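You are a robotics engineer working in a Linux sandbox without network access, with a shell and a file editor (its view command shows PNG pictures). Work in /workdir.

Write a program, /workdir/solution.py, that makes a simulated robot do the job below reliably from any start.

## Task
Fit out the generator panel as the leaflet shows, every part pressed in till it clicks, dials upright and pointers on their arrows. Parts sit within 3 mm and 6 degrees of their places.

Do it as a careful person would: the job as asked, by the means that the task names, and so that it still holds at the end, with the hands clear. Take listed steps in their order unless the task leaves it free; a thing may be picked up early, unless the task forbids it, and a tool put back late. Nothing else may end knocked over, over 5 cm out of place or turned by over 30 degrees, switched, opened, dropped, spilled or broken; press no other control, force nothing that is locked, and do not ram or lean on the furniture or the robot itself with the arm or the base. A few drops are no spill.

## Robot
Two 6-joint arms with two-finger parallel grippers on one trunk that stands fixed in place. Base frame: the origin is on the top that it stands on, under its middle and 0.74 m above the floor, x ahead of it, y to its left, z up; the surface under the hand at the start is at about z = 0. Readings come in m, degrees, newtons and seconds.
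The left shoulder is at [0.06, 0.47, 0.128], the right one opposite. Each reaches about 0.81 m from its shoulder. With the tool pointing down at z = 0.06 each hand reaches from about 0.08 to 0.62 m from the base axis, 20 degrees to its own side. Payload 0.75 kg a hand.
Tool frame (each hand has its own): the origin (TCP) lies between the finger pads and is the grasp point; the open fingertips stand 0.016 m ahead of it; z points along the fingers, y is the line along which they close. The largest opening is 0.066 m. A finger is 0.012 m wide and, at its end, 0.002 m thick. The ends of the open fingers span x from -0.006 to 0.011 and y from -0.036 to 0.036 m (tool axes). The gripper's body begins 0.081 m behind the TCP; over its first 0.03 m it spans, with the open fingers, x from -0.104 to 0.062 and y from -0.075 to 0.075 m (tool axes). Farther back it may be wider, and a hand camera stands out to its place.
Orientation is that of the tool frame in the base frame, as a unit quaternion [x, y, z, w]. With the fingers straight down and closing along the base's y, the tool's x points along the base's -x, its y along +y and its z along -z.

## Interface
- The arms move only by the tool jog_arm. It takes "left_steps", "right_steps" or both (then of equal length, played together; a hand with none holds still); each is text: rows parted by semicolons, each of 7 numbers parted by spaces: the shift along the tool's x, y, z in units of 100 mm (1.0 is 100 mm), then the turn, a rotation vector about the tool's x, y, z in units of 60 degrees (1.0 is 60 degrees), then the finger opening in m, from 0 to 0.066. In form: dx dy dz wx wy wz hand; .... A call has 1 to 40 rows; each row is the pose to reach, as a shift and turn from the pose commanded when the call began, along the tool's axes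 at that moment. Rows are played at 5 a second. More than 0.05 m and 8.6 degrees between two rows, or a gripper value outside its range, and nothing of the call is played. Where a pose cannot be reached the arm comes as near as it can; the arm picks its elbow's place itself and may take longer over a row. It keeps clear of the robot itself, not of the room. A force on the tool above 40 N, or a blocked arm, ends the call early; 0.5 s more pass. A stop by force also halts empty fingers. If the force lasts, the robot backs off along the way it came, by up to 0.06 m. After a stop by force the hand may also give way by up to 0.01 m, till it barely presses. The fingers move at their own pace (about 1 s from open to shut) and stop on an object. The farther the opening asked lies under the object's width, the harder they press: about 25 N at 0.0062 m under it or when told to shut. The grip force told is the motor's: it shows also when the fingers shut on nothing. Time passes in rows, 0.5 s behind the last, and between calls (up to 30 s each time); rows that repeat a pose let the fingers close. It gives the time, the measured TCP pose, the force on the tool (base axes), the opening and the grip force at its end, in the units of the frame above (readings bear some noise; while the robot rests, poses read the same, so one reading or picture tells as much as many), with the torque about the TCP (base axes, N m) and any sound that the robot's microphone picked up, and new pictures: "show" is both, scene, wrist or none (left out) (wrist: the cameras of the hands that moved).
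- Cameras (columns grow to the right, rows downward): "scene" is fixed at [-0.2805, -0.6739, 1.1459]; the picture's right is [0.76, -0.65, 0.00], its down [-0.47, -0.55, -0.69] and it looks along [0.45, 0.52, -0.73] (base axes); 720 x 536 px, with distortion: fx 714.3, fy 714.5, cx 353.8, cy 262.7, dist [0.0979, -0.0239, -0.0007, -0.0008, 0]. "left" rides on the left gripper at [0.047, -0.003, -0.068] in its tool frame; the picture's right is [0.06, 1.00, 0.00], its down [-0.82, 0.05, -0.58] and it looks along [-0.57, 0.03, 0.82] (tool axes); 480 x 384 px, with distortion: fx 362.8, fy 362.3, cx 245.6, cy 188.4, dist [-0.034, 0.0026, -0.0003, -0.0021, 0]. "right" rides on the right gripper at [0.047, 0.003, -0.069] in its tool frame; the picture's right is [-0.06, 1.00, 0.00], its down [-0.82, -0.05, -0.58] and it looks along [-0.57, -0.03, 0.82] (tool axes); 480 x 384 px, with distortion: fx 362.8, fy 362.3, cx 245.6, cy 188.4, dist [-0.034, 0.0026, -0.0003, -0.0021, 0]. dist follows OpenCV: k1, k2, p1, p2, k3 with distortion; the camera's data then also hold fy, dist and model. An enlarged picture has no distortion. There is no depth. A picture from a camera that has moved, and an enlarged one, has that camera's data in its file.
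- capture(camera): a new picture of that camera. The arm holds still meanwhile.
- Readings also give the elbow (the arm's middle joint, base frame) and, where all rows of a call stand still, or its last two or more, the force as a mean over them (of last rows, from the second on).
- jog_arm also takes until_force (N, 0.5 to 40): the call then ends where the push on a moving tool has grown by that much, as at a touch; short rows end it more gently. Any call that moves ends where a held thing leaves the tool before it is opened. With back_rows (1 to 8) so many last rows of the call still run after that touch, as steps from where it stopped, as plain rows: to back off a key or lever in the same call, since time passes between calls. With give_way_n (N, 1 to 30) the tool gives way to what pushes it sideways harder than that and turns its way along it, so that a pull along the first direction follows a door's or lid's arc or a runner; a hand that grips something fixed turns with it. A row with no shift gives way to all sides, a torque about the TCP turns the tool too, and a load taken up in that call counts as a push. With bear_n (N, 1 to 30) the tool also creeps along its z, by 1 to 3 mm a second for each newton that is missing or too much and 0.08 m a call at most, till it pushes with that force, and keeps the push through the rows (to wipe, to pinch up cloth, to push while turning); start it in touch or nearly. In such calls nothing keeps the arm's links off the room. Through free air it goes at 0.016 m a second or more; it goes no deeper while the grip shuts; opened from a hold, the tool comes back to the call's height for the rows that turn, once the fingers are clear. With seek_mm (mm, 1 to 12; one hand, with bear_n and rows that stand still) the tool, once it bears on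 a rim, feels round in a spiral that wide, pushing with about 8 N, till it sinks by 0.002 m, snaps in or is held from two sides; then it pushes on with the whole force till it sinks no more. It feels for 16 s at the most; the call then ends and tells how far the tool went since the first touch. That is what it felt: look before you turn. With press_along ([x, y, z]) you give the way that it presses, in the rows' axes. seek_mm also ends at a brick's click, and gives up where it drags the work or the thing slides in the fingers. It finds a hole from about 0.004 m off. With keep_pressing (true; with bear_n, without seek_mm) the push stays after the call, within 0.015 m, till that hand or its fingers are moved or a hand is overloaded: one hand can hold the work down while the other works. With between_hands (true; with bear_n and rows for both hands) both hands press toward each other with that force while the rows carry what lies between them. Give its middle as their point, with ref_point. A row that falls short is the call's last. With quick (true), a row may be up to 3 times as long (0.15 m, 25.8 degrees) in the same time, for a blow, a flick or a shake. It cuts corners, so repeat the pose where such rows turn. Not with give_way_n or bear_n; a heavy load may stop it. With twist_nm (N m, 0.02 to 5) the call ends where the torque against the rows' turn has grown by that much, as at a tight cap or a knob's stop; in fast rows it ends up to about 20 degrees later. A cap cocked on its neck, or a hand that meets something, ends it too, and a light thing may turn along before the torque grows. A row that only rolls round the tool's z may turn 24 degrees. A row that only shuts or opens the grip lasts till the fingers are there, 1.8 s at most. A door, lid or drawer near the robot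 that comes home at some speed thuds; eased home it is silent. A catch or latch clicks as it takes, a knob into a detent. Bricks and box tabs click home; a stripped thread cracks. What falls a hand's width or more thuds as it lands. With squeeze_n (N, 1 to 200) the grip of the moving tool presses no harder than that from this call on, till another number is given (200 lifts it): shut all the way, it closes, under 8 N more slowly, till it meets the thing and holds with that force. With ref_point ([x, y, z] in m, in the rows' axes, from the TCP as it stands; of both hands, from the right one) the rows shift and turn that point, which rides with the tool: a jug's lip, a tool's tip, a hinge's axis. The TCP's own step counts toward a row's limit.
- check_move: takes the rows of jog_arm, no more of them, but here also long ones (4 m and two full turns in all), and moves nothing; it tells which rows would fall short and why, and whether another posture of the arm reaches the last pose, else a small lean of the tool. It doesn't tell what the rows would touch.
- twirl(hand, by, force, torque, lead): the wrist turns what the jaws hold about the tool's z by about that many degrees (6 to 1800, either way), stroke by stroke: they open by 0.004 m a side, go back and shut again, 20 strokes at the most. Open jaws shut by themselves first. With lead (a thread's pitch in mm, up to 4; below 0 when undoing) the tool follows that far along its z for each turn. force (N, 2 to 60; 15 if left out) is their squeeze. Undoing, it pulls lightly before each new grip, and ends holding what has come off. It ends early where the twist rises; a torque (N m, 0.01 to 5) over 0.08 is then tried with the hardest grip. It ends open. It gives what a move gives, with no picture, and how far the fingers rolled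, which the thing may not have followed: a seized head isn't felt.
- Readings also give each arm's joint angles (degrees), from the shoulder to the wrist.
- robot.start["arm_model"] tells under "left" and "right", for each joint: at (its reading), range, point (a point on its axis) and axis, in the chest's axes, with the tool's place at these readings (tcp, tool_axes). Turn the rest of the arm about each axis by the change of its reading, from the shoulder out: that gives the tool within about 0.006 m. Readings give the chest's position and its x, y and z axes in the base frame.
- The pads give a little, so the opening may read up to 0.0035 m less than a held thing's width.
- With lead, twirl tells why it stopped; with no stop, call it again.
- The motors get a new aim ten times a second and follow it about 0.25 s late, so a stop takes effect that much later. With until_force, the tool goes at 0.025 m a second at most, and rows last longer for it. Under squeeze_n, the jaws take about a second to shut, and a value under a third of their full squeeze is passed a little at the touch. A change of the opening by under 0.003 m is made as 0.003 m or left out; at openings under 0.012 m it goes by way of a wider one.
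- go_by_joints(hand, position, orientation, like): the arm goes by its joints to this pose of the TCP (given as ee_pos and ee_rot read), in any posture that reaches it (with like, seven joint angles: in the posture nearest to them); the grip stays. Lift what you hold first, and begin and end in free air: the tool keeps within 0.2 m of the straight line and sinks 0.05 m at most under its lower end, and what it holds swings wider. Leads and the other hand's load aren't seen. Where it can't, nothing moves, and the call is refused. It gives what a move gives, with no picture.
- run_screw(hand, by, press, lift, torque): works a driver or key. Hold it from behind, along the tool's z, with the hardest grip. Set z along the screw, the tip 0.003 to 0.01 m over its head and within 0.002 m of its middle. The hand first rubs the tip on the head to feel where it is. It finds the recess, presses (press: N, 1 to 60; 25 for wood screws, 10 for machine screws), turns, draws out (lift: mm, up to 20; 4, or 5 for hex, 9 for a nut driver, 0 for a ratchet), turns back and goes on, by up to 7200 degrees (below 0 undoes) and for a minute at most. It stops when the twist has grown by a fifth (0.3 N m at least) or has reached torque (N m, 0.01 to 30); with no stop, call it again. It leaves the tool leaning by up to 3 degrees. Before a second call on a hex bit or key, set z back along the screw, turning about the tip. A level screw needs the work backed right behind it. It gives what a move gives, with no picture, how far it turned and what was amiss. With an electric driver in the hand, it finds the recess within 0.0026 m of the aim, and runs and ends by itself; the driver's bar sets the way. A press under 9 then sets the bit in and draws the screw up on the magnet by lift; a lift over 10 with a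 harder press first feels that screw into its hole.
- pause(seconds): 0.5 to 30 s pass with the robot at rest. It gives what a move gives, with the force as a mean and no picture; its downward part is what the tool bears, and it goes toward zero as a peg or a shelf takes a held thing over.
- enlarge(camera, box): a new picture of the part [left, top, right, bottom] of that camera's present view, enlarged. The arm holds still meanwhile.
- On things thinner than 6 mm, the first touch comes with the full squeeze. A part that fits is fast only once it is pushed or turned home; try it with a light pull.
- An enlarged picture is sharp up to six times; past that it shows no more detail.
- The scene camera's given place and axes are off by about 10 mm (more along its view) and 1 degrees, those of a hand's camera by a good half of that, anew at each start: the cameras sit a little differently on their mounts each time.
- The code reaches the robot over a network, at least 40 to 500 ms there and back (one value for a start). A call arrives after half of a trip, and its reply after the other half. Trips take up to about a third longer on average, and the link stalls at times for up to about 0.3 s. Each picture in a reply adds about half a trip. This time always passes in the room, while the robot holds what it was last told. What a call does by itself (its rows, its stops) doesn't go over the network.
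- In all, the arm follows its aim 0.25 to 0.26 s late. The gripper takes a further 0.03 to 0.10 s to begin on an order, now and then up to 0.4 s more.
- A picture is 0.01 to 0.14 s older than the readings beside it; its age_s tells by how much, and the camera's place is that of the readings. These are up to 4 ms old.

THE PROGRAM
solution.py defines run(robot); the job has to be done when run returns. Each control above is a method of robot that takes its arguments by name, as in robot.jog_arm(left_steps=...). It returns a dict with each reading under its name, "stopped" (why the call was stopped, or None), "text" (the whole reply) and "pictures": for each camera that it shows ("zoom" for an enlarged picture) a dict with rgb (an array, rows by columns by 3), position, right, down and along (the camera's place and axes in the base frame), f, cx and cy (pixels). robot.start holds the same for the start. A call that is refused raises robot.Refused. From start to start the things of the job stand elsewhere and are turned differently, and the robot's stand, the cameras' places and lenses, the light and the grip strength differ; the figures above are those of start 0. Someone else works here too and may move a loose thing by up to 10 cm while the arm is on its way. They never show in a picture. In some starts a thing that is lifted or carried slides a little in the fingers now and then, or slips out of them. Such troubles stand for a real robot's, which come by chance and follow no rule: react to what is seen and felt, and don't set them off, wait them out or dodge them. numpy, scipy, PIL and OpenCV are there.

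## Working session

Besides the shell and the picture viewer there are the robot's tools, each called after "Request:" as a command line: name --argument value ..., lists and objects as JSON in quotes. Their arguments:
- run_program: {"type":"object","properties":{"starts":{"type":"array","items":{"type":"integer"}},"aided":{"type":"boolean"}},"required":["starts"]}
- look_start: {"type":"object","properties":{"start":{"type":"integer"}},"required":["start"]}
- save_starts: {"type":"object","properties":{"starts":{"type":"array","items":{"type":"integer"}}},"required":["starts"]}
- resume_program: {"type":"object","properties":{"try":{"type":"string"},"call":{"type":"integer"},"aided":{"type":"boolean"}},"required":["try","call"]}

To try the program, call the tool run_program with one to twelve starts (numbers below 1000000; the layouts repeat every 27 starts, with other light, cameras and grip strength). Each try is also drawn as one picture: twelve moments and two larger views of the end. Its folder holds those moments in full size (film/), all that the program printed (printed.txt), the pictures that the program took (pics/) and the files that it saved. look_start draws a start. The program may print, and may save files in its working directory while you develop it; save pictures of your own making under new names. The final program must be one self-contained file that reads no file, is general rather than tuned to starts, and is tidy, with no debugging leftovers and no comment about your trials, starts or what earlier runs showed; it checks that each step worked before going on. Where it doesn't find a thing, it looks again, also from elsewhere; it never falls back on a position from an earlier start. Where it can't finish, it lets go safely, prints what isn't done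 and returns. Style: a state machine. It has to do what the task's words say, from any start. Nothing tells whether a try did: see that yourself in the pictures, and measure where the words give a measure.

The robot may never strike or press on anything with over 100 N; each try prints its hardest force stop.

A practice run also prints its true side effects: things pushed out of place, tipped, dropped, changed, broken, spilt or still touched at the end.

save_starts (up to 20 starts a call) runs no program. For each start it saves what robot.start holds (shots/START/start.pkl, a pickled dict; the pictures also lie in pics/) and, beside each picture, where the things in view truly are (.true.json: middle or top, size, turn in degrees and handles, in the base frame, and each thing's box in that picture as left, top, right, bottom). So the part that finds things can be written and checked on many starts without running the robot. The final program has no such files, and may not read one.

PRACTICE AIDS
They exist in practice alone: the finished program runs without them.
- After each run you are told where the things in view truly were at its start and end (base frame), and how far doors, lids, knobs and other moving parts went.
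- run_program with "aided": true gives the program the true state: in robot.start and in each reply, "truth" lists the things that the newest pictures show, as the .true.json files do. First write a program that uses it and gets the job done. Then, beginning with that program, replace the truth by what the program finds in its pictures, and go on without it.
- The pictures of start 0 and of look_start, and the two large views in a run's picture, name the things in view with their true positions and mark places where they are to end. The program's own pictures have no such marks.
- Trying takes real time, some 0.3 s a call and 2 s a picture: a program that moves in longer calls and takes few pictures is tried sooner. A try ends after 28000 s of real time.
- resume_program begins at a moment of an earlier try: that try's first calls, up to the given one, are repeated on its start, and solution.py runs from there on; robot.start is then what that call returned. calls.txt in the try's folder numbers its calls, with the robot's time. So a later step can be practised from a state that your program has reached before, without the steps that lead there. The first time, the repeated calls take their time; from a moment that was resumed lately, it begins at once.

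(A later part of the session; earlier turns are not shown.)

```bash
cd /workdir; cat src/c_view.py
```

```text
from b_shapes import *  # build: drop


# ------------------------------------------------------------------ pictures

def camera_pose(picture):
    axes = np.c_[picture['right'], picture['down'], picture['along']]
    return frame(picture['position'], Rotation.from_matrix(axes).as_matrix())


def sample(image, pixels, border=cv2.BORDER_REPLICATE):
    """The image's values at pixels, an array of any shape with column and row last."""
    flat = np.clip(pixels.reshape(-1, 2), -1e4, 1e4).astype(np.float32)
    padded = np.zeros((len(flat) // 512 + 1, 512, 2), np.float32)
    padded.reshape(-1, 2)[:len(flat)] = flat
    values = cv2.remap(image, padded, None, cv2.INTER_LINEAR, borderMode=border)
    return values.reshape(-1, *image.shape[2:])[:len(flat)].reshape(
        pixels.shape[:-1] + image.shape[2:])


def disc(size):
    return cv2.getStructuringElement(cv2.MORPH_ELLIPSE, (size, size))


class View:
    """A picture without distortion, and the pose of the camera that took it."""

    def __init__(self, picture, pose):
        self.pose, self.focal = pose, picture['f']
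        self.centre = np.array([picture['cx'], picture['cy']])
        self.rgb = cv2.GaussianBlur(picture['rgb'].astype(np.float32), (0, 0), .7)
        self.clear = np.ones(self.rgb.shape[:2], np.float32)
        across, down = (cv2.Sobel(self.rgb, -1, *order, scale=1 / 8) for order in ((1, 0), (0, 1)))
        xx, yy, xy = (across * across).mean(2), (down * down).mean(2), (across * down).mean(2)
        scale = .7 * (xx + yy + cv2.GaussianBlur(xx + yy, (0, 0), 2.5)) + 5
        self.grain = cv2.GaussianBlur(np.dstack([xx - yy, 2 * xy]) / scale[..., None], (0, 0), .7)

    @property
    def eye(self):
        return self.pose[:3, 3]

    def project(self, points):
        local = (points - self.eye) @ self.pose[:3, :3]
        return local[..., :2] / np.maximum(local[..., 2:], MM) * self.focal + self.centre

    def rays(self, pixels):
        flat = (pixels - self.centre) / self.focal
        return np.concatenate([flat, np.ones_like(flat[..., :1])], -1) @ self.pose[:3, :3].T

    def meet(self, pixels, height):
        """Where the lines of sight through these pixels come down to the height."""
        rays = self.rays(pixels)
        return self.eye + rays * (height - self.eye[2]) / np.minimum(rays[..., 2:], -1e-3)

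    def sees(self, pixels):
        return sample(self.clear, pixels, cv2.BORDER_CONSTANT) > .99

    def hull(self, points):
        """A mask of what the convex body round these points covers."""
        mask = np.zeros(self.clear.shape, np.uint8)
        pixels = np.clip(self.project(points), -3e3, 3e3).round().astype(np.int32)
        return cv2.fillConvexPoly(mask, cv2.convexHull(pixels), 1)

    def cover(self, points, margin=4):
        """Leave out what the convex body round these points hides."""
        self.clear[cv2.dilate(self.hull(points), np.ones((2 * margin + 1,) * 2)) > 0] = 0

    def trace(self, body, pose):
        """The body's visible edges: their points, their pixels and the pixels' normals."""
        points, tangents = body.edges(carry(inverse(pose), self.eye)[0])
        points = carry(pose, points)
        pixels = self.project(points)
        along = unit(self.project(points + .1 * MM * tangents @ pose[:3, :3].T) - pixels)
        seen = self.sees(pixels)
        return points[seen], pixels[seen], along[seen, ::-1] * (1, -1)

    def agreement(self, pixels, normals):
        """How plainly the picture has an edge with these normals at these pixels (-1 to 1)."""
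        wanted = np.stack([normals[..., 0] ** 2 - normals[..., 1] ** 2, 2 * normals.prod(-1)], -1)
        return (sample(self.grain, pixels, cv2.BORDER_CONSTANT) * wanted).sum(-1)

    def best_shift(self, body, poses, reach):
        """Of these like poses and the shifts in pixels, those at which the body's edges fit best.

        Gives how well they fit (0 to 1), the pose and the shift.
        """
        points, tangents = body.edges(carry(inverse(poses[len(poses) // 2]), self.eye)[0])
        pixels = self.project(carry(poses, points))
        along = unit(self.project(carry(poses, points + .1 * MM * tangents)) - pixels)
        seen = self.sees(pixels)
        normals = along[..., ::-1] * (1, -1) * seen[..., None]
        steps = [np.arange(-far, far + 1, 1 + np.min(reach) // 12) for far in np.broadcast_to(reach, 2)]
        shifts = np.stack(np.meshgrid(*steps), -1).reshape(-1, 2)
        scores = self.agreement(pixels + shifts[:, None, None], normals).sum(2) / (seen.sum(1) + 5)
        shift, pose = np.unravel_index(scores.argmax(), scores.shape)
        return scores.max(), poses[pose], shifts[shift]

    def shifted(self, pose, point, shift):
        """The pose moved across the view so that its point shows so many pixels farther on."""
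        return frame(self.pose[:3, :2] @ shift * ((point - self.eye) @ self.pose[:3, 2]) / self.focal) @ pose

    def edge_offsets(self, pixels, normals, reach):
        """How far along its normal the picture's edge lies from each pixel, where there is one."""
        steps = np.arange(-reach - 1, reach + 1.1, .5)
        lines = pixels[:, None] + steps[:, None] * normals[:, None]
        aside = normals[:, None, ::-1] * (1, -1)
        colours = sum(sample(self.rgb, lines + k * aside) for k in (-1.5, 0, 1.5)) / 3
        slope = length(colours[:, 2:] - colours[:, :-2]) / np.sqrt(3)
        left, middle, right = slope[:, :-2], slope[:, 1:-1], slope[:, 2:]
        peaks = (middle >= left) & (middle > right) & (middle > 1.5)
        appeal = peaks * np.sqrt(middle) * np.exp(-(steps[2:-2] / reach) ** 2)
        best = np.arange(len(pixels)), appeal.argmax(1)
        bend = np.minimum(left[best] - 2 * middle[best] + right[best], -1e-6)
        return steps[2:-2][best[1]] + (left[best] - right[best]) / (4 * bend), peaks[best]

    def fit(self, body, start, doubt, reaches=(4, 3, 2, 2), axes=np.eye(3), prior=None):
        """Move the body so that its edges lie on the picture's.

        `doubt` tells how far the prior pose may be off: three shifts and three turns along
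        the axes. Gives the pose, its information matrix and the share of edges found.
        """
        spread = np.kron(np.eye(2), axes) / doubt
        belief, prior, pose = spread @ spread.T, start if prior is None else prior, start
        information, share = belief, 0.
        for reach in reaches:
            points, pixels, normals = self.trace(body, pose)
            if len(points) < 12:
                return pose, belief, 0.
            offsets, found = self.edge_offsets(pixels, normals, reach)
            pull = np.stack([((self.project(points + step) - pixels) * normals).sum(1)
                             for step in np.eye(3) * 1e-5], 1) / 1e-5
            jacobian = np.c_[pull, np.cross(points - pose[:3, 3], pull)]
            change = np.zeros(6)
            for scale in np.geomspace(reach, reach / 4, 5):
                weights = 2 * found / (1 + ((offsets - jacobian @ change) / scale) ** 2) ** 2
                information = (jacobian.T * weights) @ jacobian + belief
                change = np.linalg.solve(information, jacobian.T @ (weights * offsets)
                                         + belief @ change_to(prior, pose))
            pose = nudged(pose, change)
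            share = np.mean(found & (np.abs(offsets - jacobian @ change) < 1))
        return pose, information, share


def doubt(shift_mm, turn_degrees):
    return np.r_[np.broadcast_to(shift_mm, 3) * MM, np.broadcast_to(turn_degrees, 3) * DEG]


class Imprint:
    """The edges that a held part shows just after the grip; they tell if it slides later on."""

    def __init__(self, view, solid, pose):
        points, pixels, normals = view.trace(solid, pose)
        offsets, found = view.edge_offsets(pixels, normals, 2)
        pixels = pixels + offsets[:, None] * normals
        found &= view.agreement(pixels, normals) > .3
        points = view.eye + view.rays(pixels) * ((points - view.eye) @ view.pose[:3, 2:3])
        along = normals[:, ::-1] * (1, -1) @ view.pose[:3, :2].T
        self.marks = carry(inverse(pose), points[found]), along[found] @ pose[:3, :3]

    def edges(self, _eye):
        return self.marks

    def follow(self, view, tool, hold, pivot):
        """The part's pose in the tool frame now, and the share of the edges that bear it out."""
        def fit(start):
            pose, _, share = view.fit(self, start, doubt((1, .5, 1), (.5, 1.5, .5)), (3, 2, 2), tool[:3, :3])
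            return inverse(tool) @ pose, share

        fits = [fit(tool @ hold)]
        if fits[0][1] < .8:
            toward = unit(carry(tool, pivot)[0] - view.eye)
            slides = frame(np.arange(-9, 10, 3)[:, None] * MM * toward)
            for angle in np.arange(-28, 29, 4) * DEG:
                poses = slides @ tool @ frame(pivot, turn(1, angle)) @ frame(-pivot) @ hold
                _, pose, shift = view.best_shift(self, poses, (4, 44))
                fits.append(fit(view.shifted(pose, carry(tool, pivot)[0], shift)))
        return max(fits, key=lambda entry: entry[1] + .15 * (entry is fits[0]))


def find_fingers(view, opening):
    """The tool's pose from the outline of its fingers, in a view that stands in the tool frame."""
    fingers, tries = Fingers(opening), []
    for depth in np.arange(-20, 21, 2.5) * MM:
        score, pose, shift = view.best_shift(fingers, frame(depth * view.pose[None, :3, 2]), 46)
        tip = carry(pose, Fingers.RIM[2] * (1, 0, 1))[0]
        tries.append((score, view.shifted(pose, tip, shift)))
    fits = [view.fit(fingers, pose, doubt(15, 1.5), (14, 10, 6, 4, 3, 2, 2))
            for _, pose in sorted(tries, key=lambda entry: -entry[0])[:5]]
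    return max(fits, key=lambda fit: fit[2])


def lattice(half, cell):
    """A level grid of places that reaches so far along x and y."""
    x, y = (np.arange(-count, count + 1) * cell for count in np.round(half / cell).astype(int))
    return np.stack(np.broadcast_arrays(x, y[:, None], 0.), -1)


def match(view, sketch, cell, guess, span, turns):
    """The pose near the guess at which the picture looks most like the sketch, and how much."""
    grid = lattice((np.array(sketch.shape[1::-1]) // 2 + np.ceil(span / cell)) * cell, cell)
    best = 0, guess, 0.
    for angle in turns:
        pose = guess @ frame(axes=turn(2, angle))
        pixels = view.project(grid @ pose[:3, :3].T + pose[:3, 3])
        flat, seen = sample(view.rgb, pixels), view.sees(pixels)
        if not seen.any():
            continue
        flat[~seen] = flat[seen].mean(0)
        likeness = np.maximum(cv2.matchTemplate(flat, sketch, cv2.TM_CCOEFF_NORMED), 0)
        _, score, _, corner = cv2.minMaxLoc(cv2.matchTemplate(flat, sketch, cv2.TM_CCOEFF)
                                            * np.sqrt(likeness))
        if score > best[0]:
            shift = (np.array(corner) - (np.array(likeness.shape[::-1]) - 1) / 2) * cell
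            best = score, pose @ frame((*shift, 0)), likeness[corner[::-1]]
    return best[1:]


def match_panel(view, panel, guess, span, turns):
    sketch = cv2.GaussianBlur(panel.sketch(lattice(PANEL_HALF + 15 * MM, 3 * MM)), (0, 0), .8)
    return match(view, sketch, 3 * MM, guess, span, turns)[0]
```

```bash
cd /workdir; cat src/d_parts.py
```

```text
from c_view import *  # build: drop


# --------------------------------------------------------------------- parts

class Face:
    """The marks on a part's top that tell which way it points, drawn so far from its middle."""

    def __init__(self, paint, half):
        self.cell = half * MM / 36
        fine = paint(lattice(np.full(2, 36 * self.cell), self.cell / 3) / MM)
        self.sketch = cv2.GaussianBlur(fine.astype(np.float32), (0, 0), 2.5)[::3, ::3].copy()

    def read(self, view, top, span, steps):
        """The angle by which the marks are turned from this pose, and how plainly they show."""
        pose = top
        for reach, step in steps:
            pose, likeness = match(view, self.sketch, self.cell, pose, span,
                                   np.arange(-reach, reach + step / 2, step) * DEG)
        return bearing(pose[:3, 0] @ top[:3, :3]), likeness


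def dial(radius, green_to, red_from):
    """A dial whose scale has this radius in mm; its green and red arcs part at these degrees."""
    def paint(places):
        away = places[..., :2] / radius + (0, .15)
        out, angle = length(away), (bearing(away) / DEG + 90) % 360 - 90
        tick = 200 - 220 / 6 * np.clip(np.round((200 - angle) * 6 / 220), 0, 6)
        colours = np.full(places.shape, PAINTS['white'])
        colours[(out > .87) & (out < .985) & (angle < 90) & (angle > green_to)] = PAINTS['green']
        colours[(out > .87) & (out < .985) & (angle < red_from) & (angle > -20)] = PAINTS['red']
        lines = (out * np.abs(angle - tick) * DEG < .024) & (out < 1) & ((out > .77) | (tick == 200))
        colours[lines | (out < .146)] = PAINTS['black']
        return colours
    return Face(paint, 16)


def pointer(body, stripe):
    def paint(places):
        marked = (np.abs(places[..., :1]) < 1.2) & (places[..., 1:2] > 0)
        return np.where(marked, PAINTS[stripe], PAINTS[body])
    return Face(paint, 8.5)


class Kind:
    """A kind of part. Its z axis points out of the panel, its y axis up a dial or along a pointer.

    In mm: `pinch` is the height at which it is held; `mouth` and `seat` are the heights of its
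    foot over the panel as it enters and when it is home. `tilts` are the degrees at which it
    can rest, the usual one first, and `face` is given where it has to point the right way.
    """

    def __init__(self, name, solid, pinch, mouth, seat, tilts, face=None):
        self.name, self.solid, self.face = name, solid, face
        self.pinch, self.mouth, self.seat = np.array([0, 0, pinch * MM]), mouth * MM, seat * MM
        self.tilts, self.lying = np.array(tilts) * DEG, sorted(tilts)[1]
        self.middle = np.array([0, 0, solid.height / 2])
        self.width = 2 * np.interp(pinch * MM + np.arange(-4, 5) * MM, solid.z, solid.r).max()
        self.attitudes = np.array([turn(2, azimuth) @ turn(1, tilt) for tilt in self.tilts
                                   for azimuth in self.azimuths(tilt)])

    def azimuths(self, tilt):
        """The turns on the table that tell apart how the part looks at this tilt."""
        if 0 < tilt < np.pi:
            return np.arange(0, 360, 20) * DEG
        return np.arange(0, 90, 10 if self.solid.square else 90) * DEG

    def odds(self, poses):
        """A discount on poses in which the part is not at its usual tilt."""
        rise = poses[..., 2, 2]
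        return np.select([np.abs(rise - np.cos(self.tilts[0])) < .1, rise > .99], [1, .9], .65)

    def oriented(self, view, pose, steps=((180, 12), (8, 2))):
        """The pose turned as the part's face shows it, and how plainly that shows."""
        angle, likeness = self.face.read(view, pose @ frame(2 * self.middle), 1.2 * MM, steps)
        if self.solid.square:
            angle = np.round(angle / (np.pi / 2)) * np.pi / 2
        return pose @ frame(axes=turn(2, angle)), likeness

    def resting(self, place, axes):
        """Poses with these axes that have the middle over the place and the lowest point on it."""
        lowest = (self.solid.rims[0] @ axes[..., 2, :, None]).min((-1, -2))
        return frame(place - axes @ self.middle * (1, 1, 0) - lowest[..., None] * UP, axes)


def lens(paint):
    solid = Solid((0, 14.1, paint), (18.5, 14.1, paint), (26.2, 12.5, paint), (29, 0, paint))
    return Kind(f'{paint} lens', solid, 14, 10, .5, (0, 90, 170))


def button(paint):
    solid = Solid((0, 10.85, paint), (19.7, 10.85, paint), (19.7, 14.5, 'steel'), (24.2, 14.5, 'steel'),
                  (24.2, 13.5, 'steel'), (32.1, 13.5, paint), (33, 0, paint))
    return Kind(f'{paint} button', solid, 27.5, 0, -20, (83, 0, 180))


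def knob(paint, stripe):
    solid = Solid(*((z, r, paint) for z, r in ((0, 14.5), (1.5, 14.5), (1.5, 12.1), (16.9, 12.1),
                                               (18.2, 11.1), (18.2, 0))))
    return Kind(f'{paint} knob', solid, 11, 14, 0, (0, 97, 180), pointer(paint, stripe))


METER = Kind('speed meter', Solid(
    (0, 21.9, 'black'), (28.3, 21.9, 'black'), (28.3, 23.8, 'black'), (38.5, 23.8, 'black'),
    (39.3, 20.6, 'black'), (39.3, 0, 'white'), square=True), 35.5, 0, -28, (0, 86, 180), dial(16.4, 22, 15))
GAUGE = Kind('oil gauge', Solid(
    (0, 22.6, 'steel'), (27.7, 22.6, 'steel'), (27.7, 26, 'steel'), (38.2, 26, 'steel'),
    (39.1, 22.2, 'steel'), (39.1, 0, 'white')), 35, 0, -28, (0, 83, 180), dial(17.8, 38, 30))
BUZZER = Kind('buzzer', Solid(
    (0, 11, 'black'), (19.4, 11, 'black'), (19.4, 15, 'black'), (31.5, 15, 'black'),
    *((33.2, r, 'steel') for r in (11.8, 9.95, 7.75, 5.9, 3.7, 0))), 27.5, 0, -20, (0, 85, 180))
MUSHROOM = Kind('mushroom button', Solid(
    (0, 10.9, 'black'), (19.9, 10.9, 'black'), (19.9, 14.4, 'black'), (32.7, 14.4, 'black'),
    (32.7, 19.9, 'red'), (42.8, 19.9, 'red'), (48, 0, 'red')), 36, 0, -20, (0, 75, 170))
BULB = Kind('bulb', Solid(
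    (0, 5.5, 'steel'), (1, 6.3, 'steel'), (11.75, 6.5, 'steel'), (22.25, 6.5, 'white'), (23.65, 4.1, 'white'),
    (24, 0, 'yellow')), 18.5, 10, 0, (90, 0, 180))

# The leaflet's steps in their order: each part with its place on the panel, in mm.
KIT = ([(METER, HOLES[0][:2]), (GAUGE, HOLES[1][:2]), (BUZZER, HOLES[2][:2]), (MUSHROOM, HOLES[3][:2])]
       + [(BULB, (x, -5)) for x in COLUMNS]
       + [(lens(paint), (x, -5)) for paint, x in zip(('white', 'green', 'orange', 'red'), COLUMNS)]
       + [(button(paint), (x, -65)) for paint, x in zip(('blue', 'green', 'red', 'yellow'), COLUMNS)]
       + [(knob('black', 'white'), SHAFTS[0]), (knob('grey', 'red'), SHAFTS[1])])


# ------------------------------------------------------------- finding parts

# How far a paint may differ: in its tint, and in the logarithm of its brightness down and up.
LEEWAY = {'table': (.05, .4, .25), 'panel': (.06, .35, .25), 'black': (.15, 9, .5),
          'grey': (.08, .35, .3), 'steel': (.15, .7, 9), 'white': (.09, .22, 9)}
BRIGHT_LEEWAY = (.13, .7, .45)
LIKELY, SURE = .2, .3


@functools.cache
def paint_table():
    """How much every colour, in steps of 4, looks like each paint."""
    def split(colours):
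        top = colours.max(-1, keepdims=True) + 10
        return (colours + 10) / top, np.log(top[..., 0])

    tints, levels = split(np.moveaxis(np.mgrid[2:256:4, 2:256:4, 2:256:4], 0, -1).astype(np.float32))
    likeness = []
    for paint, colour in PAINTS.items():
        (tint, level), (off, down, up) = split(np.array(colour)), LEEWAY.get(paint, BRIGHT_LEEWAY)
        misfit = ((length(tints - tint) / off) ** 2
                  + ((levels - level) / np.where(levels < level, down, up)) ** 2)
        likeness.append((255 * np.exp(-misfit / 2)).astype(np.uint8))
    return np.stack(likeness, -1)


class Sighting:
    """A part at rest somewhere, and how well a picture bore that out (0 to 1)."""

    def __init__(self, kind, pose, score):
        self.kind, self.pose, self.score = kind, pose, score
        self.middle = carry(pose, kind.middle)[0]
        self.outline = carry(pose, kind.solid.rims[0])

    def overlaps(self, other, margin=0.):
        return length(self.middle - other.middle) < .46 * (self.kind.width + other.kind.width) + margin


class Finder:
    """Finds parts in one view; `table` is the table's colour as that camera shows it."""

    def __init__(self, view, table, panel):
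        self.view, self.panel = view, panel
        colours = view.rgb * np.float32(PAINTS['table'] / table)
        blurred = cv2.GaussianBlur(colours, (0, 0), 1.2)
        slope = np.hypot(cv2.Sobel(blurred, -1, 1, 0), cv2.Sobel(blurred, -1, 0, 1)).max(2) / 8
        ground = self.liken(blurred)[..., [PAINT_NUMBER['table'], PAINT_NUMBER['panel']]]
        on_panel = view.hull(carry(panel.pose, panel.corners))
        ground[..., 1] *= cv2.dilate(view.hull(panel.box()), disc(9))
        plain = (slope < 2.2) & (np.where(on_panel, ground[..., 1], ground[..., 0]) > 40)
        plain = cv2.morphologyEx(np.uint8(plain * view.clear), cv2.MORPH_OPEN, np.ones((7, 7)))
        _, labels, stats, _ = cv2.connectedComponentsWithStats(plain, connectivity=4)
        wide = stats[:, cv2.CC_STAT_AREA] > (45 * MM * view.focal / view.eye[2]) ** 2
        self.bare = plain * wide[labels]
        self.ground = ground.max(2) / np.float32(255)
        self.likeness = self.liken(colours)
        self.likeness[self.bare > 0] //= 3
        for points in [carry(panel.pose, rim) for rim in panel.rims] + panel.bodies():
            self.likeness[view.hull(points) > 0] //= 2

    @staticmethod
    def liken(colours):
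        return paint_table()[tuple(np.moveaxis(np.clip(colours // 4, 0, 63).astype(int), -1, 0))]

    def skin(self, kind, poses):
        """The patches of the part at these poses, and the area of each that shows."""
        toward = (self.view.eye - carry(poses, kind.middle)) @ poses[..., :3, :3]
        return carry(poses, kind.solid.skin[0]), kind.solid.areas[(toward[..., 0, :] @ OUTLOOKS.T).argmax(-1)]

    def paint_score(self, kind, poses):
        """How well each paint that should show does show."""
        points, areas = self.skin(kind, poses)
        pixels, paints = self.view.project(points), kind.solid.skin[2]
        seen = areas * self.view.sees(pixels)
        column, row = np.moveaxis(np.clip(pixels + .5, 0, np.array(self.ground.shape[::-1]) - 1).astype(int), -1, 0)
        members = paints[:, None] == np.unique(paints)
        totals = seen @ members + 1e-12
        means = (seen * self.likeness[row, column, paints] / 255) @ members / totals
        weights = totals ** .7 / (totals ** .7).sum(-1, keepdims=True)
        return ((means + .03) ** weights).prod(-1) * np.minimum(1, seen.sum(-1) / areas.sum(-1) + .2) ** 2

    def free_share(self, pixels):
        """The share of bare table or panel at these pixels."""
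        seen = self.view.sees(pixels)
        return (sample(self.ground, pixels) > .15)[seen].sum() / (seen.sum() + 1)

    def score(self, kind, pose):
        """The product of how well the paints, the edges and the surroundings bear the part out."""
        _, pixels, normals = self.view.trace(kind.solid, pose)
        hull = cv2.convexHull(self.view.project(carry(pose, kind.solid.rims[0])).astype(np.float32))[:, 0]
        outer = np.array([cv2.pointPolygonTest(hull, pixel, True) < 1 for pixel in pixels.tolist()])
        if outer.sum() < 8:
            return 0.
        edges = np.average(self.view.agreement(pixels, normals), weights=1 + 2 * outer)
        halo = pixels[outer] + unit(pixels[outer] - hull.mean(0)) * (
            3 * MM * self.view.focal / length(pose[:3, 3] - self.view.eye))
        in_view = min(1, self.view.sees(hull).mean() + .15)
        return (np.sqrt(self.paint_score(kind, pose)) * edges * (.2 + .8 * self.free_share(halo))
                * in_view * kind.odds(pose))

    def settle(self, kind, pose):
        """Slide and turn the part on its ground till it lies where the picture shows it."""
        turns = kind.solid.square or abs(pose[2, 2]) < .999
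        pivot = carry(pose, kind.pinch)[0]
        swung = frame(pivot, turn(2, np.arange(-30, 31, 5) * DEG if turns else [0])) @ frame(-pivot) @ pose
        reach = int(np.clip(4.5 * MM * self.view.focal / length(pivot - self.view.eye), 4, 11))
        _, pose, shift = self.view.best_shift(kind.solid, swung, reach)
        pose = frame(self.view.meet(self.view.project(pivot) + shift, pivot[2]) - pivot) @ pose
        pose = self.view.fit(kind.solid, pose, doubt((4, 4, .5), (.01, .01, 4 if turns else .01)), (2, 2, 2))[0]
        score = self.score(kind, pose)
        if kind.face and pose[2, 2] > .99 and score > LIKELY:
            pose, likeness = kind.oriented(self.view, pose)
            score *= min(1, .3 + likeness)
        return Sighting(kind, pose, score)

    def blobs(self):
        """Patches of one paint, or of anything but table: the paint's numbers, middle and area."""
        masks = [(list(PAINT_NUMBER.values()), self.bare == 0)]
        masks += [([PAINT_NUMBER[paint]], self.likeness[..., PAINT_NUMBER[paint]] > 90)
                  for paint in ('black', 'white', 'red', 'orange', 'yellow', 'green', 'blue')]
        bridge = 2 * int(5 * MM * self.view.focal / self.view.eye[2]) + 1
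        for paints, mask in masks:
            mask = cv2.morphologyEx(np.uint8(mask * self.view.clear), cv2.MORPH_OPEN, np.ones((3, 3)))
            mask = cv2.morphologyEx(mask, cv2.MORPH_CLOSE, disc(bridge))
            for contour in cv2.findContours(mask, cv2.RETR_LIST, cv2.CHAIN_APPROX_SIMPLE)[0]:
                moments = cv2.moments(contour)
                if moments['m00'] > 25 and cv2.contourArea(contour, True) < 0:
                    yield paints, np.array([moments['m10'], moments['m01']]) / moments['m00'], moments['m00']

    def guesses(self, kind, paints, pixel, area, ground):
        """Poses at which the part's patches of these paints would make the blob, with their scores."""
        poses = kind.resting(self.view.meet(pixel, ground + kind.middle[2]) * (1, 1, 0) + ground * UP, kind.attitudes)
        points, areas = self.skin(kind, poses)
        areas = areas * np.isin(kind.solid.skin[2], paints) + 1e-12
        middles = np.einsum('np,npk->nk', areas, points) / areas.sum(1)[:, None]
        poses = frame(self.view.meet(pixel, middles[:, 2:]) - middles) @ poses
        ratio = np.maximum(areas.sum(1) / area, area / areas.sum(1))
        scores = self.paint_score(kind, poses) / np.sqrt(ratio) * np.sqrt(kind.odds(poses))
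        return zip(scores, itertools.repeat(kind), poses)

    def find(self, kinds):
        """Sightings of these kinds, on the table or on the panel; rivals for one thing included."""
        found = []
        for paints, pixel, size in self.blobs():
            ground = PANEL_TOP * self.panel.covers(self.view.meet(pixel, PANEL_TOP + 10 * MM))
            scale = length(self.view.meet(pixel, ground + 15 * MM) - self.view.eye) / self.view.focal
            area = size * scale ** 2 / length(self.view.rays(pixel)) ** 3
            ring = pixel + circle(24)[:, :2] * (np.sqrt(area / np.pi) + 12 * MM) / scale
            if not (6 * MM) ** 2 < area < (80 * MM) ** 2 or self.free_share(ring) < .3:
                continue
            guesses = [guess for kind in kinds if np.isin(kind.solid.skin[2], paints).any()
                       for guess in self.guesses(kind, paints, pixel, area, ground)]
            tried = []
            for score, kind, pose in sorted(guesses, key=lambda guess: -guess[0]):
                if score < .25 or len(tried) == 5:
                    break
                if not any(kind is other and pose[:3, 2] @ axis > .8 for other, axis in tried):
                    tried.append((kind, pose[:3, 2]))
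                    found.append(self.settle(kind, pose))
        found = best_of(sighting for sighting in found if sighting.score > LIKELY)
        return [part for rank, part in enumerate(found) if not any(
            self.hidden(part, better.outline) and not better.overlaps(part) for better in found[:rank])]

    def hidden(self, part, points):
        """Whether the part's middle shows within the convex body round the points."""
        return sample(self.view.hull(points), self.view.project(part.middle)) > 0

    def doubt_of(self, part):
        """The factor by which to lower the score of an earlier sighting that was not repeated."""
        pixels = self.view.project(part.outline)
        if sample(self.bare, pixels, cv2.BORDER_CONSTANT).mean() > .8:
            return 0
        in_view = self.view.sees(pixels).all() and unit(self.view.eye - part.middle)[2] > .8
        return .8 if in_view and not self.hidden(part, self.panel.box()) else 1


def best_of(sightings):
    """The best sighting of each kind at each place."""
    kept = []
    for sighting in sorted(sightings, key=lambda sighting: -sighting.score):
        if not any(other.kind is sighting.kind and other.overlaps(sighting) for other in kept):
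            kept.append(sighting)
    return kept


def share_out(sightings, kinds):
    """The sightings that together best account for these parts, with one part to a thing."""
    things = []
    for sighting in sorted(sightings, key=lambda sighting: -sighting.score):
        rivals = next((rivals for rivals in things if rivals[0].overlaps(sighting)), None)
        if rivals is None:
            things.append(rivals := [])
        rivals.append(sighting)
    table = [[next((rival for rival in rivals if rival.kind is kind), None) for rivals in things]
             for kind in kinds]
    gains = np.array([[entry.score ** 2 if entry else 0 for entry in row] for row in table])
    pairs = zip(*linear_sum_assignment(gains.reshape(len(kinds), len(things)), maximize=True))
    return [table[row][column] for row, column in pairs if table[row][column]]
```

```bash
cd /workdir; cat src/e_room.py src/f_arm.py
```

```text
from d_parts import *  # build: drop


# ---------------------------------------------------------------------- room

CELL = 2.5 * MM
CORNER = np.array([-.16, -.72])
PLACES = np.stack(np.broadcast_arrays(CORNER[0] + CELL * np.arange(400)[:, None],
                                      CORNER[1] + CELL * np.arange(600), 0.), -1).astype(np.float32)
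LEVELS = np.r_[0:96:4, 96:420:12] * MM
FARTHEST = 70 * MM
CLUTTER_TOP = 80 * MM
BOARDS_FROM, BOARD_SLOPE, BOARD_TOP = .46, 1.95, .275

# Balls that make up the hand: x, y, z in the tool frame and radius, in mm. A finger's lie along
# its edges, at several distances from its tip, with y from its pad. The body's include a margin.
FINGER_BALLS = np.array([
    (3.7 + across * (4 + widening * back), 1 + thickening * back, 16 - back, 1.2 + .06 * back)
    for back in (1, 8, 16, 25, 34, 43, 53, 65) for across, widening, thickening in (
        (-1, .31, .14), (1, .31, .14), (-1, .14, .38), (0, 0, .38), (1, .14, .38))]) * MM
BODY_BALLS = np.array(
    [(6, y, -88, 30) for y in (-60, -30, 0, 30, 60)]
    + [(x, y, z, 22) for x, z in ((-95, -114), (-68, -124)) for y in (-12, 12)]
    + [(52, 0, -76, 19), (4, 0, -66, 18), (-15, 0, -122, 42), (0, 0, -165, 48), (0, 0, -200, 48)]) * MM
FOREARM_RADIUS = 45 * MM


@functools.cache
def mounts():
    """The heights of the robot's own feet and post."""
    heights = np.where(length(PLACES[..., :2]) < 52 * MM, .05, 0)
    heights[length(PLACES[..., :2]) < 36 * MM] = LEVELS[-1]
    for shoulder in SHOULDER.values():
        away = PLACES[..., :2] - shoulder[:2]
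        heights[length(away) < .11] = .03
        heights[(away[..., 0] < 0) & (np.abs(away[..., 1]) < .055)] = .08
        heights[length(away) < .075] = .16
    return heights


def cells(points):
    """The map's row and column at each point."""
    index = ((points[..., :2] - CORNER) / CELL + .5).astype(int)
    return tuple(np.clip(index[..., k], 0, PLACES.shape[k] - 1) for k in (0, 1))


def stamp(heights, points):
    """Raise the map under the convex body round these points to its top."""
    mask = np.zeros(heights.shape, np.uint8)
    cv2.fillConvexPoly(mask, cv2.convexHull(np.stack(cells(points)[::-1], -1).astype(np.int32)), 1)
    np.maximum(heights, mask * points[:, 2].max(), out=heights)


class Clutter:
    """The heights of the things that are not the job's, carved out by the sight of bare table."""

    def __init__(self):
        self.upper_bound = np.full(PLACES.shape[:2], CLUTTER_TOP, np.float32)
        self.seen, self.paper = np.zeros((2, *PLACES.shape[:2]), bool)

    def carve(self, view, bare, white):
        def mapped(mask, level):
            grid = np.c_[(0, CELL, 0), (CELL, 0, 0), np.r_[CORNER, level] - view.eye]
            return cv2.warpPerspective(np.uint8(mask), camera @ grid, PLACES.shape[1::-1],
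                                       flags=cv2.INTER_NEAREST | cv2.WARP_INVERSE_MAP) > 0

        camera = np.c_[np.eye(3, 2) * view.focal, np.r_[view.centre, 1]] @ view.pose[:3, :3].T
        self.seen |= mapped(view.clear, 0)
        self.paper |= mapped(white * view.clear, 0)
        for level in np.arange(0, CLUTTER_TOP, 8 * MM):
            free = mapped(bare, level)
            self.upper_bound[free] = np.minimum(self.upper_bound[free], level)

    def heights(self):
        """The map of heights. What is large, at the back and white or unseen is a leaning leaflet."""
        taken = np.uint8(self.upper_bound > 0)
        paper = cv2.morphologyEx(taken * (self.paper | ~self.seen), cv2.MORPH_CLOSE, np.ones((31, 31)))
        boards = cv2.morphologyEx(taken * cv2.dilate(paper, disc(7)), cv2.MORPH_OPEN, np.ones((13, 25)))
        behind = np.maximum.accumulate(boards * (PLACES[..., 0] > BOARDS_FROM), axis=0).cumsum(0) * CELL
        things = self.upper_bound * cv2.morphologyEx(taken * (behind == 0), cv2.MORPH_OPEN, np.ones((3, 3)))
        heights = np.maximum(things, np.minimum(behind * BOARD_SLOPE, BOARD_TOP))
        return np.maximum(cv2.dilate(heights, disc(3)), mounts())


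class Room:
    """Tells how far places and arms are from what stands on the table."""

    def __init__(self, heights):
        flat = [cv2.distanceTransform((heights <= level).astype(np.uint8), cv2.DIST_L2, 5)
                for level in LEVELS]
        flat = [np.clip((layer - .5) * np.float32(CELL), 0, FARTHEST) ** 2 for layer in flat]
        self.gaps = np.empty((len(LEVELS),) + heights.shape, np.uint8)
        for k, level in enumerate(LEVELS):
            nearest = flat[k].copy()
            for under in range(k):
                rise = np.float32(level - LEVELS[under + 1])
                if rise < FARTHEST:
                    np.minimum(nearest, flat[under] + rise ** 2, out=nearest)
            self.gaps[k] = np.sqrt(nearest) / MM + .5

    def gap(self, points):
        level = np.maximum(np.searchsorted(LEVELS, points[..., 2]) - 1, 0)
        return self.gaps[(level, *cells(points))] * MM

    def clearance(self, side, joints, opening, load=np.zeros((0, 4))):
        """How near the arm, with a load of balls in its hand, comes to anything."""
        tool, elbow, wrist = links(side, joints)
        finger = FINGER_BALLS + (0, opening / 2, 0, 0)
        balls = np.vstack([BODY_BALLS, finger, finger * (1, -1, 1, 1), load])
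        centres = carry(tool, balls[:, :3])
        nearest = (self.gap(centres) - balls[:, 3]).min(-1)
        table = (centres[..., :len(BODY_BALLS), 2] - BODY_BALLS[:, 3]).min(-1)
        forearm = wrist[..., None, :] + np.c_[[.2, .4, .6]] * (elbow - wrist)[..., None, :]
        return np.min([nearest, table, self.gap(forearm).min(-1) - FOREARM_RADIUS], 0)


def densely(path, step=1.5 * DEG):
    """The path through joint space, filled in."""
    pieces = [np.linspace(a, b, 2 + int(np.abs(b - a).max() / step))[1:]
              for a, b in zip(path, path[1:])]
    return np.vstack([path[0]] + pieces)


def aloft(side, joints, height, reach):
    """The nearest posture with the tool at least that high and at most that far out."""
    tool = links(side, joints)[0]
    tool[2, 3] = max(tool[2, 3], height)
    out = unit((tool[:3, 3] - SHOULDER[side]) * (1, 1, 0))
    far = (tool[:3, 3] - SHOULDER[side]) @ out
    ins = max(0, far - reach) + np.arange(0, .15, .01)
    options, margins = joints_for(side, frame(-ins[:, None] * out) @ tool)
    usable = (margins > 0) & (np.abs(options - joints).max(1) < 80 * DEG)
    return options[usable.argmax()] if usable.any() else joints


def route(room, side, start, goal, opening, load):
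    """A short way through joint space that keeps clear of everything."""
    ways = [[start, goal]] + [
        [start, aloft(side, start, height, reach), aloft(side, goal, height, reach), goal]
        for reach in (.6, .42, .3) for height in (.12, .16, .21, .27)]
    best = -np.inf, None
    for way in ways:
        path = densely(way)
        gaps = room.clearance(side, path, opening, load)
        tips = links(side, path)[0][:, :3, 3]
        wanted = np.minimum.reduce([np.full(len(path), 20 * MM)] + [
            gaps[end] - 3 * MM + .12 * length(tips - tips[end]) for end in (0, -1)])
        shortfall = min((gaps - wanted).min(), tips[:, 2].min() - tips[[0, -1], 2].min() + .01)
        if shortfall >= 0:
            return way
        if shortfall > best[0] and gaps.min() >= min(gaps[0], gaps[-1], 8 * MM) - 2 * MM:
            best = shortfall, way
    if best[1] is None:
        raise Trouble(f'no free way for the {side} arm')
    return best[1]
from e_room import *  # build: drop


# ---------------------------------------------------------------------- arms

WIDE_OPEN = 66 * MM
FAST, SLOW = .22, .05
MOST_TRIM = doubt(10, 3)

# The joints' lag behind their aims: a fixed part and a part for each metre of reach.
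SAG = np.array([[0, .22, -.25, 0, -.07, 0], [0, -3.1, 0, 0, 0, 0]]) * DEG
FRICTION = np.array([[.12, .35, .3, .15, .18, .12], [0, 1.4, 0, 0, 0, 0]]) * DEG

# The joints' errors: an offset at the middle posture and a slope from there.
ERROR_DOUBT = np.array([[1.2, .6, .4, 2.5, 1.5, 1.5], [.3, .3, .3, .5, .5, .3]]) * DEG
MIDDLE = np.array([0, 10, 90, 0, 80, 0]) * DEG


def slack(side, read, way):
    """How far the aims must lead the joints, for their sag and their friction along the way."""
    reach = length((links(side, read)[2] - SHOULDER[side])[..., :2])[..., None]
    return SAG[0] + SAG[1] * reach + way * (FRICTION[0] + FRICTION[1] * reach)


class Arm:
    """One arm with its camera.

    Poses and joints are true ones, but for three in the motors' terms: `read` is what they
    tell, `wanted` what they should tell, and `aim` what they were told.
    """

    def __init__(self, robot, side):
        self.robot, self.side, self.grip, self.holds = robot, side, WIDE_OPEN, False
        self.errors, self.clicks, self.table = np.zeros_like(ERROR_DOUBT), 0, None
        self.note(robot.start)
        self.told_mount = (inverse(links(side, self.read)[0])
                           @ camera_pose(robot.start['pictures'][side]))
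        self.mount, self.mounted, self.blank = self.told_mount, False, None
        self.relax()

    def note(self, reply):
        tool = frame(reply[self.side + '_ee_pos'],
                     Rotation.from_quat(reply[self.side + '_ee_rot']).as_matrix())
        self.read, self.opening = joints_for(self.side, tool)[0], reply[self.side + '_opening']
        self.reply = reply
        heard = reply['text'].partition('heard:')[2].partition('\n')[0]
        self.clicks += 'snap' in heard or 'click' in heard

    def relax(self):
        """Aim at where the arm is, which also ends any push."""
        self.wanted, self.way, self.trim = self.read, np.zeros(6), np.zeros(6)
        self.aim = self.read + slack(self.side, self.read, self.way)
        pose = links(self.side, self.aim)[0]
        self.note(self.robot.go_by_joints(
            hand=self.side, position=pose[:3, 3].tolist(), like=self.reply[self.side + '_joint angles'],
            orientation=Rotation.from_matrix(pose[:3, :3]).as_quat().tolist()))

    def true(self, read, errors=None):
        """The joints' true angles at these readings."""
        offset, slope = self.errors if errors is None else errors
        return read + offset + slope * (read - MIDDLE)

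    def reading(self, joints):
        return (joints - self.errors[0] + self.errors[1] * MIDDLE) / (1 + self.errors[1])

    @property
    def joints(self):
        return self.true(self.read)

    @property
    def tool(self):
        return links(self.side, self.joints)[0]

    def play(self, aims, **options):
        """Send the arm through these aims, one to a row."""
        while len(aims):
            poses = inverse(links(self.side, self.aim)[0]) @ links(self.side, aims[:40])[0]
            turns = Rotation.from_matrix(poses[:, :3, :3]).as_rotvec()
            count = min(len(poses), 1 + np.argmax(np.r_[length(turns) > 110 * DEG, True]))
            table = np.c_[poses[:, :3, 3] / .1, turns / (60 * DEG), np.full(len(poses), self.grip)]
            rows = ';'.join(' '.join(f'{x:.6f}' for x in row) for row in table[:count])
            self.note(self.robot.jog_arm(**{self.side + '_steps': rows}, **options))
            self.aim, aims = aims[count - 1], aims[count:]
            halt = self.reply['stopped'] or 'out of reach' in self.reply['text'] and 'out of reach'
            if halt and 'bear_n' not in options:
                self.relax()
                raise Trouble(f'the {self.side} arm was halted: {halt}')

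    def follow(self, path, speed=FAST, correction=None):
        """Go through these joint angles; with a correction, make up that share of the last miss."""
        path = densely([self.wanted, *self.reading(np.array(path))], .2 * DEG)
        ways = np.array(list(itertools.accumulate(
            np.diff(path, axis=0), lambda way, step: np.clip(way + step / (.15 * DEG), -1, 1),
            initial=self.way)))
        miss = change_to(*links(self.side, np.array([self.wanted, self.read]))[0])
        trim = np.zeros(6) if correction is None else np.clip(self.trim + correction * miss, -MOST_TRIM, MOST_TRIM)
        leading = links(self.side, path + slack(self.side, path, ways))[0]
        aims = joints_for(self.side, nudged(leading, np.linspace(self.trim, trim, len(path))))[0]
        aims[0], self.wanted, self.way, self.trim = self.aim, path[-1], ways[-1], trim
        tools, aimed = links(self.side, path)[0], links(self.side, aims)[0]
        steps, jumps = change_to(tools[1:], tools[:-1]), change_to(aimed[1:], aimed[:-1])
        effort = np.maximum.reduce([length(steps[:, :3]) * 5 / speed, length(jumps[:, :3]) * 5 / FAST,
                                    length(jumps[:, 3:]) / (7 * DEG),
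                                    np.abs(np.diff(aims, axis=0)).max(1) / (8 * DEG)])
        clock = np.r_[0, np.cumsum(effort + 1e-9)]
        shares = np.r_[.4, .8, np.ones(max(0, int(clock[-1] - 1.4))), .8, .4] if clock[-1] > 1 else np.r_[.7, .3]
        ticks = np.cumsum(shares) / shares.sum() * clock[-1]
        self.play(np.stack([np.interp(ticks, clock, column) for column in aims.T], 1))

    def glide(self, goal, speed=SLOW, correction=0.):
        """Take the tool straight to the pose."""
        start = links(self.side, self.true(self.wanted))[0]
        change = change_to(goal, start)
        self.follow(joints_for(self.side, nudged(start, np.linspace(0, change, 9)[1:]))[0], speed, correction)

    def home_in(self, goal, back, gaps):
        """Come up to the pose in steps, from so far along `back`, each making up the last miss."""
        for count, gap in enumerate(gaps):
            self.glide(frame(gap * MM * back) @ goal, correction=.8 if count else 0)

    def set_grip(self, opening):
        self.grip = float(np.clip(opening, 0, WIDE_OPEN))
        self.play(self.aim[None])

    def press(self, force, rows=10, **options):
        """Push straight down, then ease off."""
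        down = -links(self.side, self.aim + self.joints - self.read)[0][2, :3]
        self.play(np.tile(self.aim, (rows, 1)), bear_n=force, press_along=down.tolist(), **options)
        self.relax()

    def picture(self):
        """An undistorted picture, and the joints' readings that go with it."""
        picture = self.robot.enlarge(camera=self.side, box=[0, 0, 480, 384])['pictures']['zoom']
        self.read = joints_for(self.side, camera_pose(picture) @ inverse(self.told_mount))[0]
        return picture

    def look(self):
        """A view without the fingers. The first ones also show how the camera sits on the hand."""
        picture = self.picture()
        if not self.mounted:
            pose, _, share = find_fingers(View(picture, self.told_mount), self.opening)
            log('fingers', self.side, share, change_to(pose, np.eye(4)) / doubt(1, 1))  # dev
            if share > .7:
                self.mount, self.mounted = inverse(pose) @ self.told_mount, True
        view = View(picture, self.tool @ self.mount)
        for hull in Fingers(self.opening).hulls:
            view.cover(carry(self.tool, hull), 3)
        if self.blank is None:
            self.blank = View(picture, self.mount)
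            self.blank.clear = cv2.erode(view.clear, disc(41), borderValue=0)
        return view

    def would_see(self, camera, spots):
        """Which spots a camera at this pose would see from high enough, clear of the fingers."""
        seen = [self.blank.sees(self.blank.project(carry(self.mount @ inverse(camera), spots + rise * UP)))
                for rise in (0, 30 * MM)]
        return seen[0] & seen[1] & (unit(camera[:3, 3] - spots)[:, 2] > np.cos(40 * DEG))

    def viewpoints(self, room, targets, distance, leans, heading=0.):
        """Free postures from which the camera faces one of the targets, with the camera's poses."""
        headings = heading + np.arange(0, 360, 30)[:, None] * DEG
        axes = tool_axes(headings, np.array(leans) * DEG).reshape(-1, 3, 3)
        ahead = self.mount[:3, 3] + distance * unit(self.mount[:3, 2] - .1 * self.mount[:3, 1])
        tools = frame(np.asarray(targets)[:, None] - axes @ ahead, axes).reshape(-1, 4, 4)
        joints, margins = joints_for(self.side, tools)
        joints, tools = joints[margins > 2 * DEG], tools[margins > 2 * DEG]
        free = room.clearance(self.side, joints, WIDE_OPEN) > 18 * MM
        return joints[free], tools[free] @ self.mount

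    def effort(self, joints):
        """Roughly the seconds that it takes to get to these postures."""
        return np.abs(joints - self.joints).max(-1) / (35 * DEG) + 1


def calibrate(arms, sightings, panel_pose):
    """Find the joints' errors and the panel's pose that explain all sightings of the panel."""
    def unpack(x):
        pose = nudged(panel_pose, np.r_[x[:2], 0, 0, 0, x[2]])
        return pose, dict(zip(arms, x[3:].reshape(len(arms), *ERROR_DOUBT.shape) * ERROR_DOUBT))

    def misfit(x):
        pose, errors = unpack(x)
        terms = [x[:3] / (.03, .03, .1), x[3:]]
        for side, read, seen, weight in sightings:
            arm = arms[side]
            camera = links(side, arm.true(read, errors[side]))[0] @ arm.mount
            term = weight @ change_to(camera @ seen, pose)
            terms.append(term / (1 + term @ term / 25) ** .25)
        return np.concatenate(terms)

    first = np.r_[0, 0, 0, np.ravel([arm.errors / ERROR_DOUBT for arm in arms.values()])]
    pose, errors = unpack(least_squares(misfit, first, x_scale='jac').x)
    for side, arm in arms.items():
        arm.errors = errors[side]
    return pose
```

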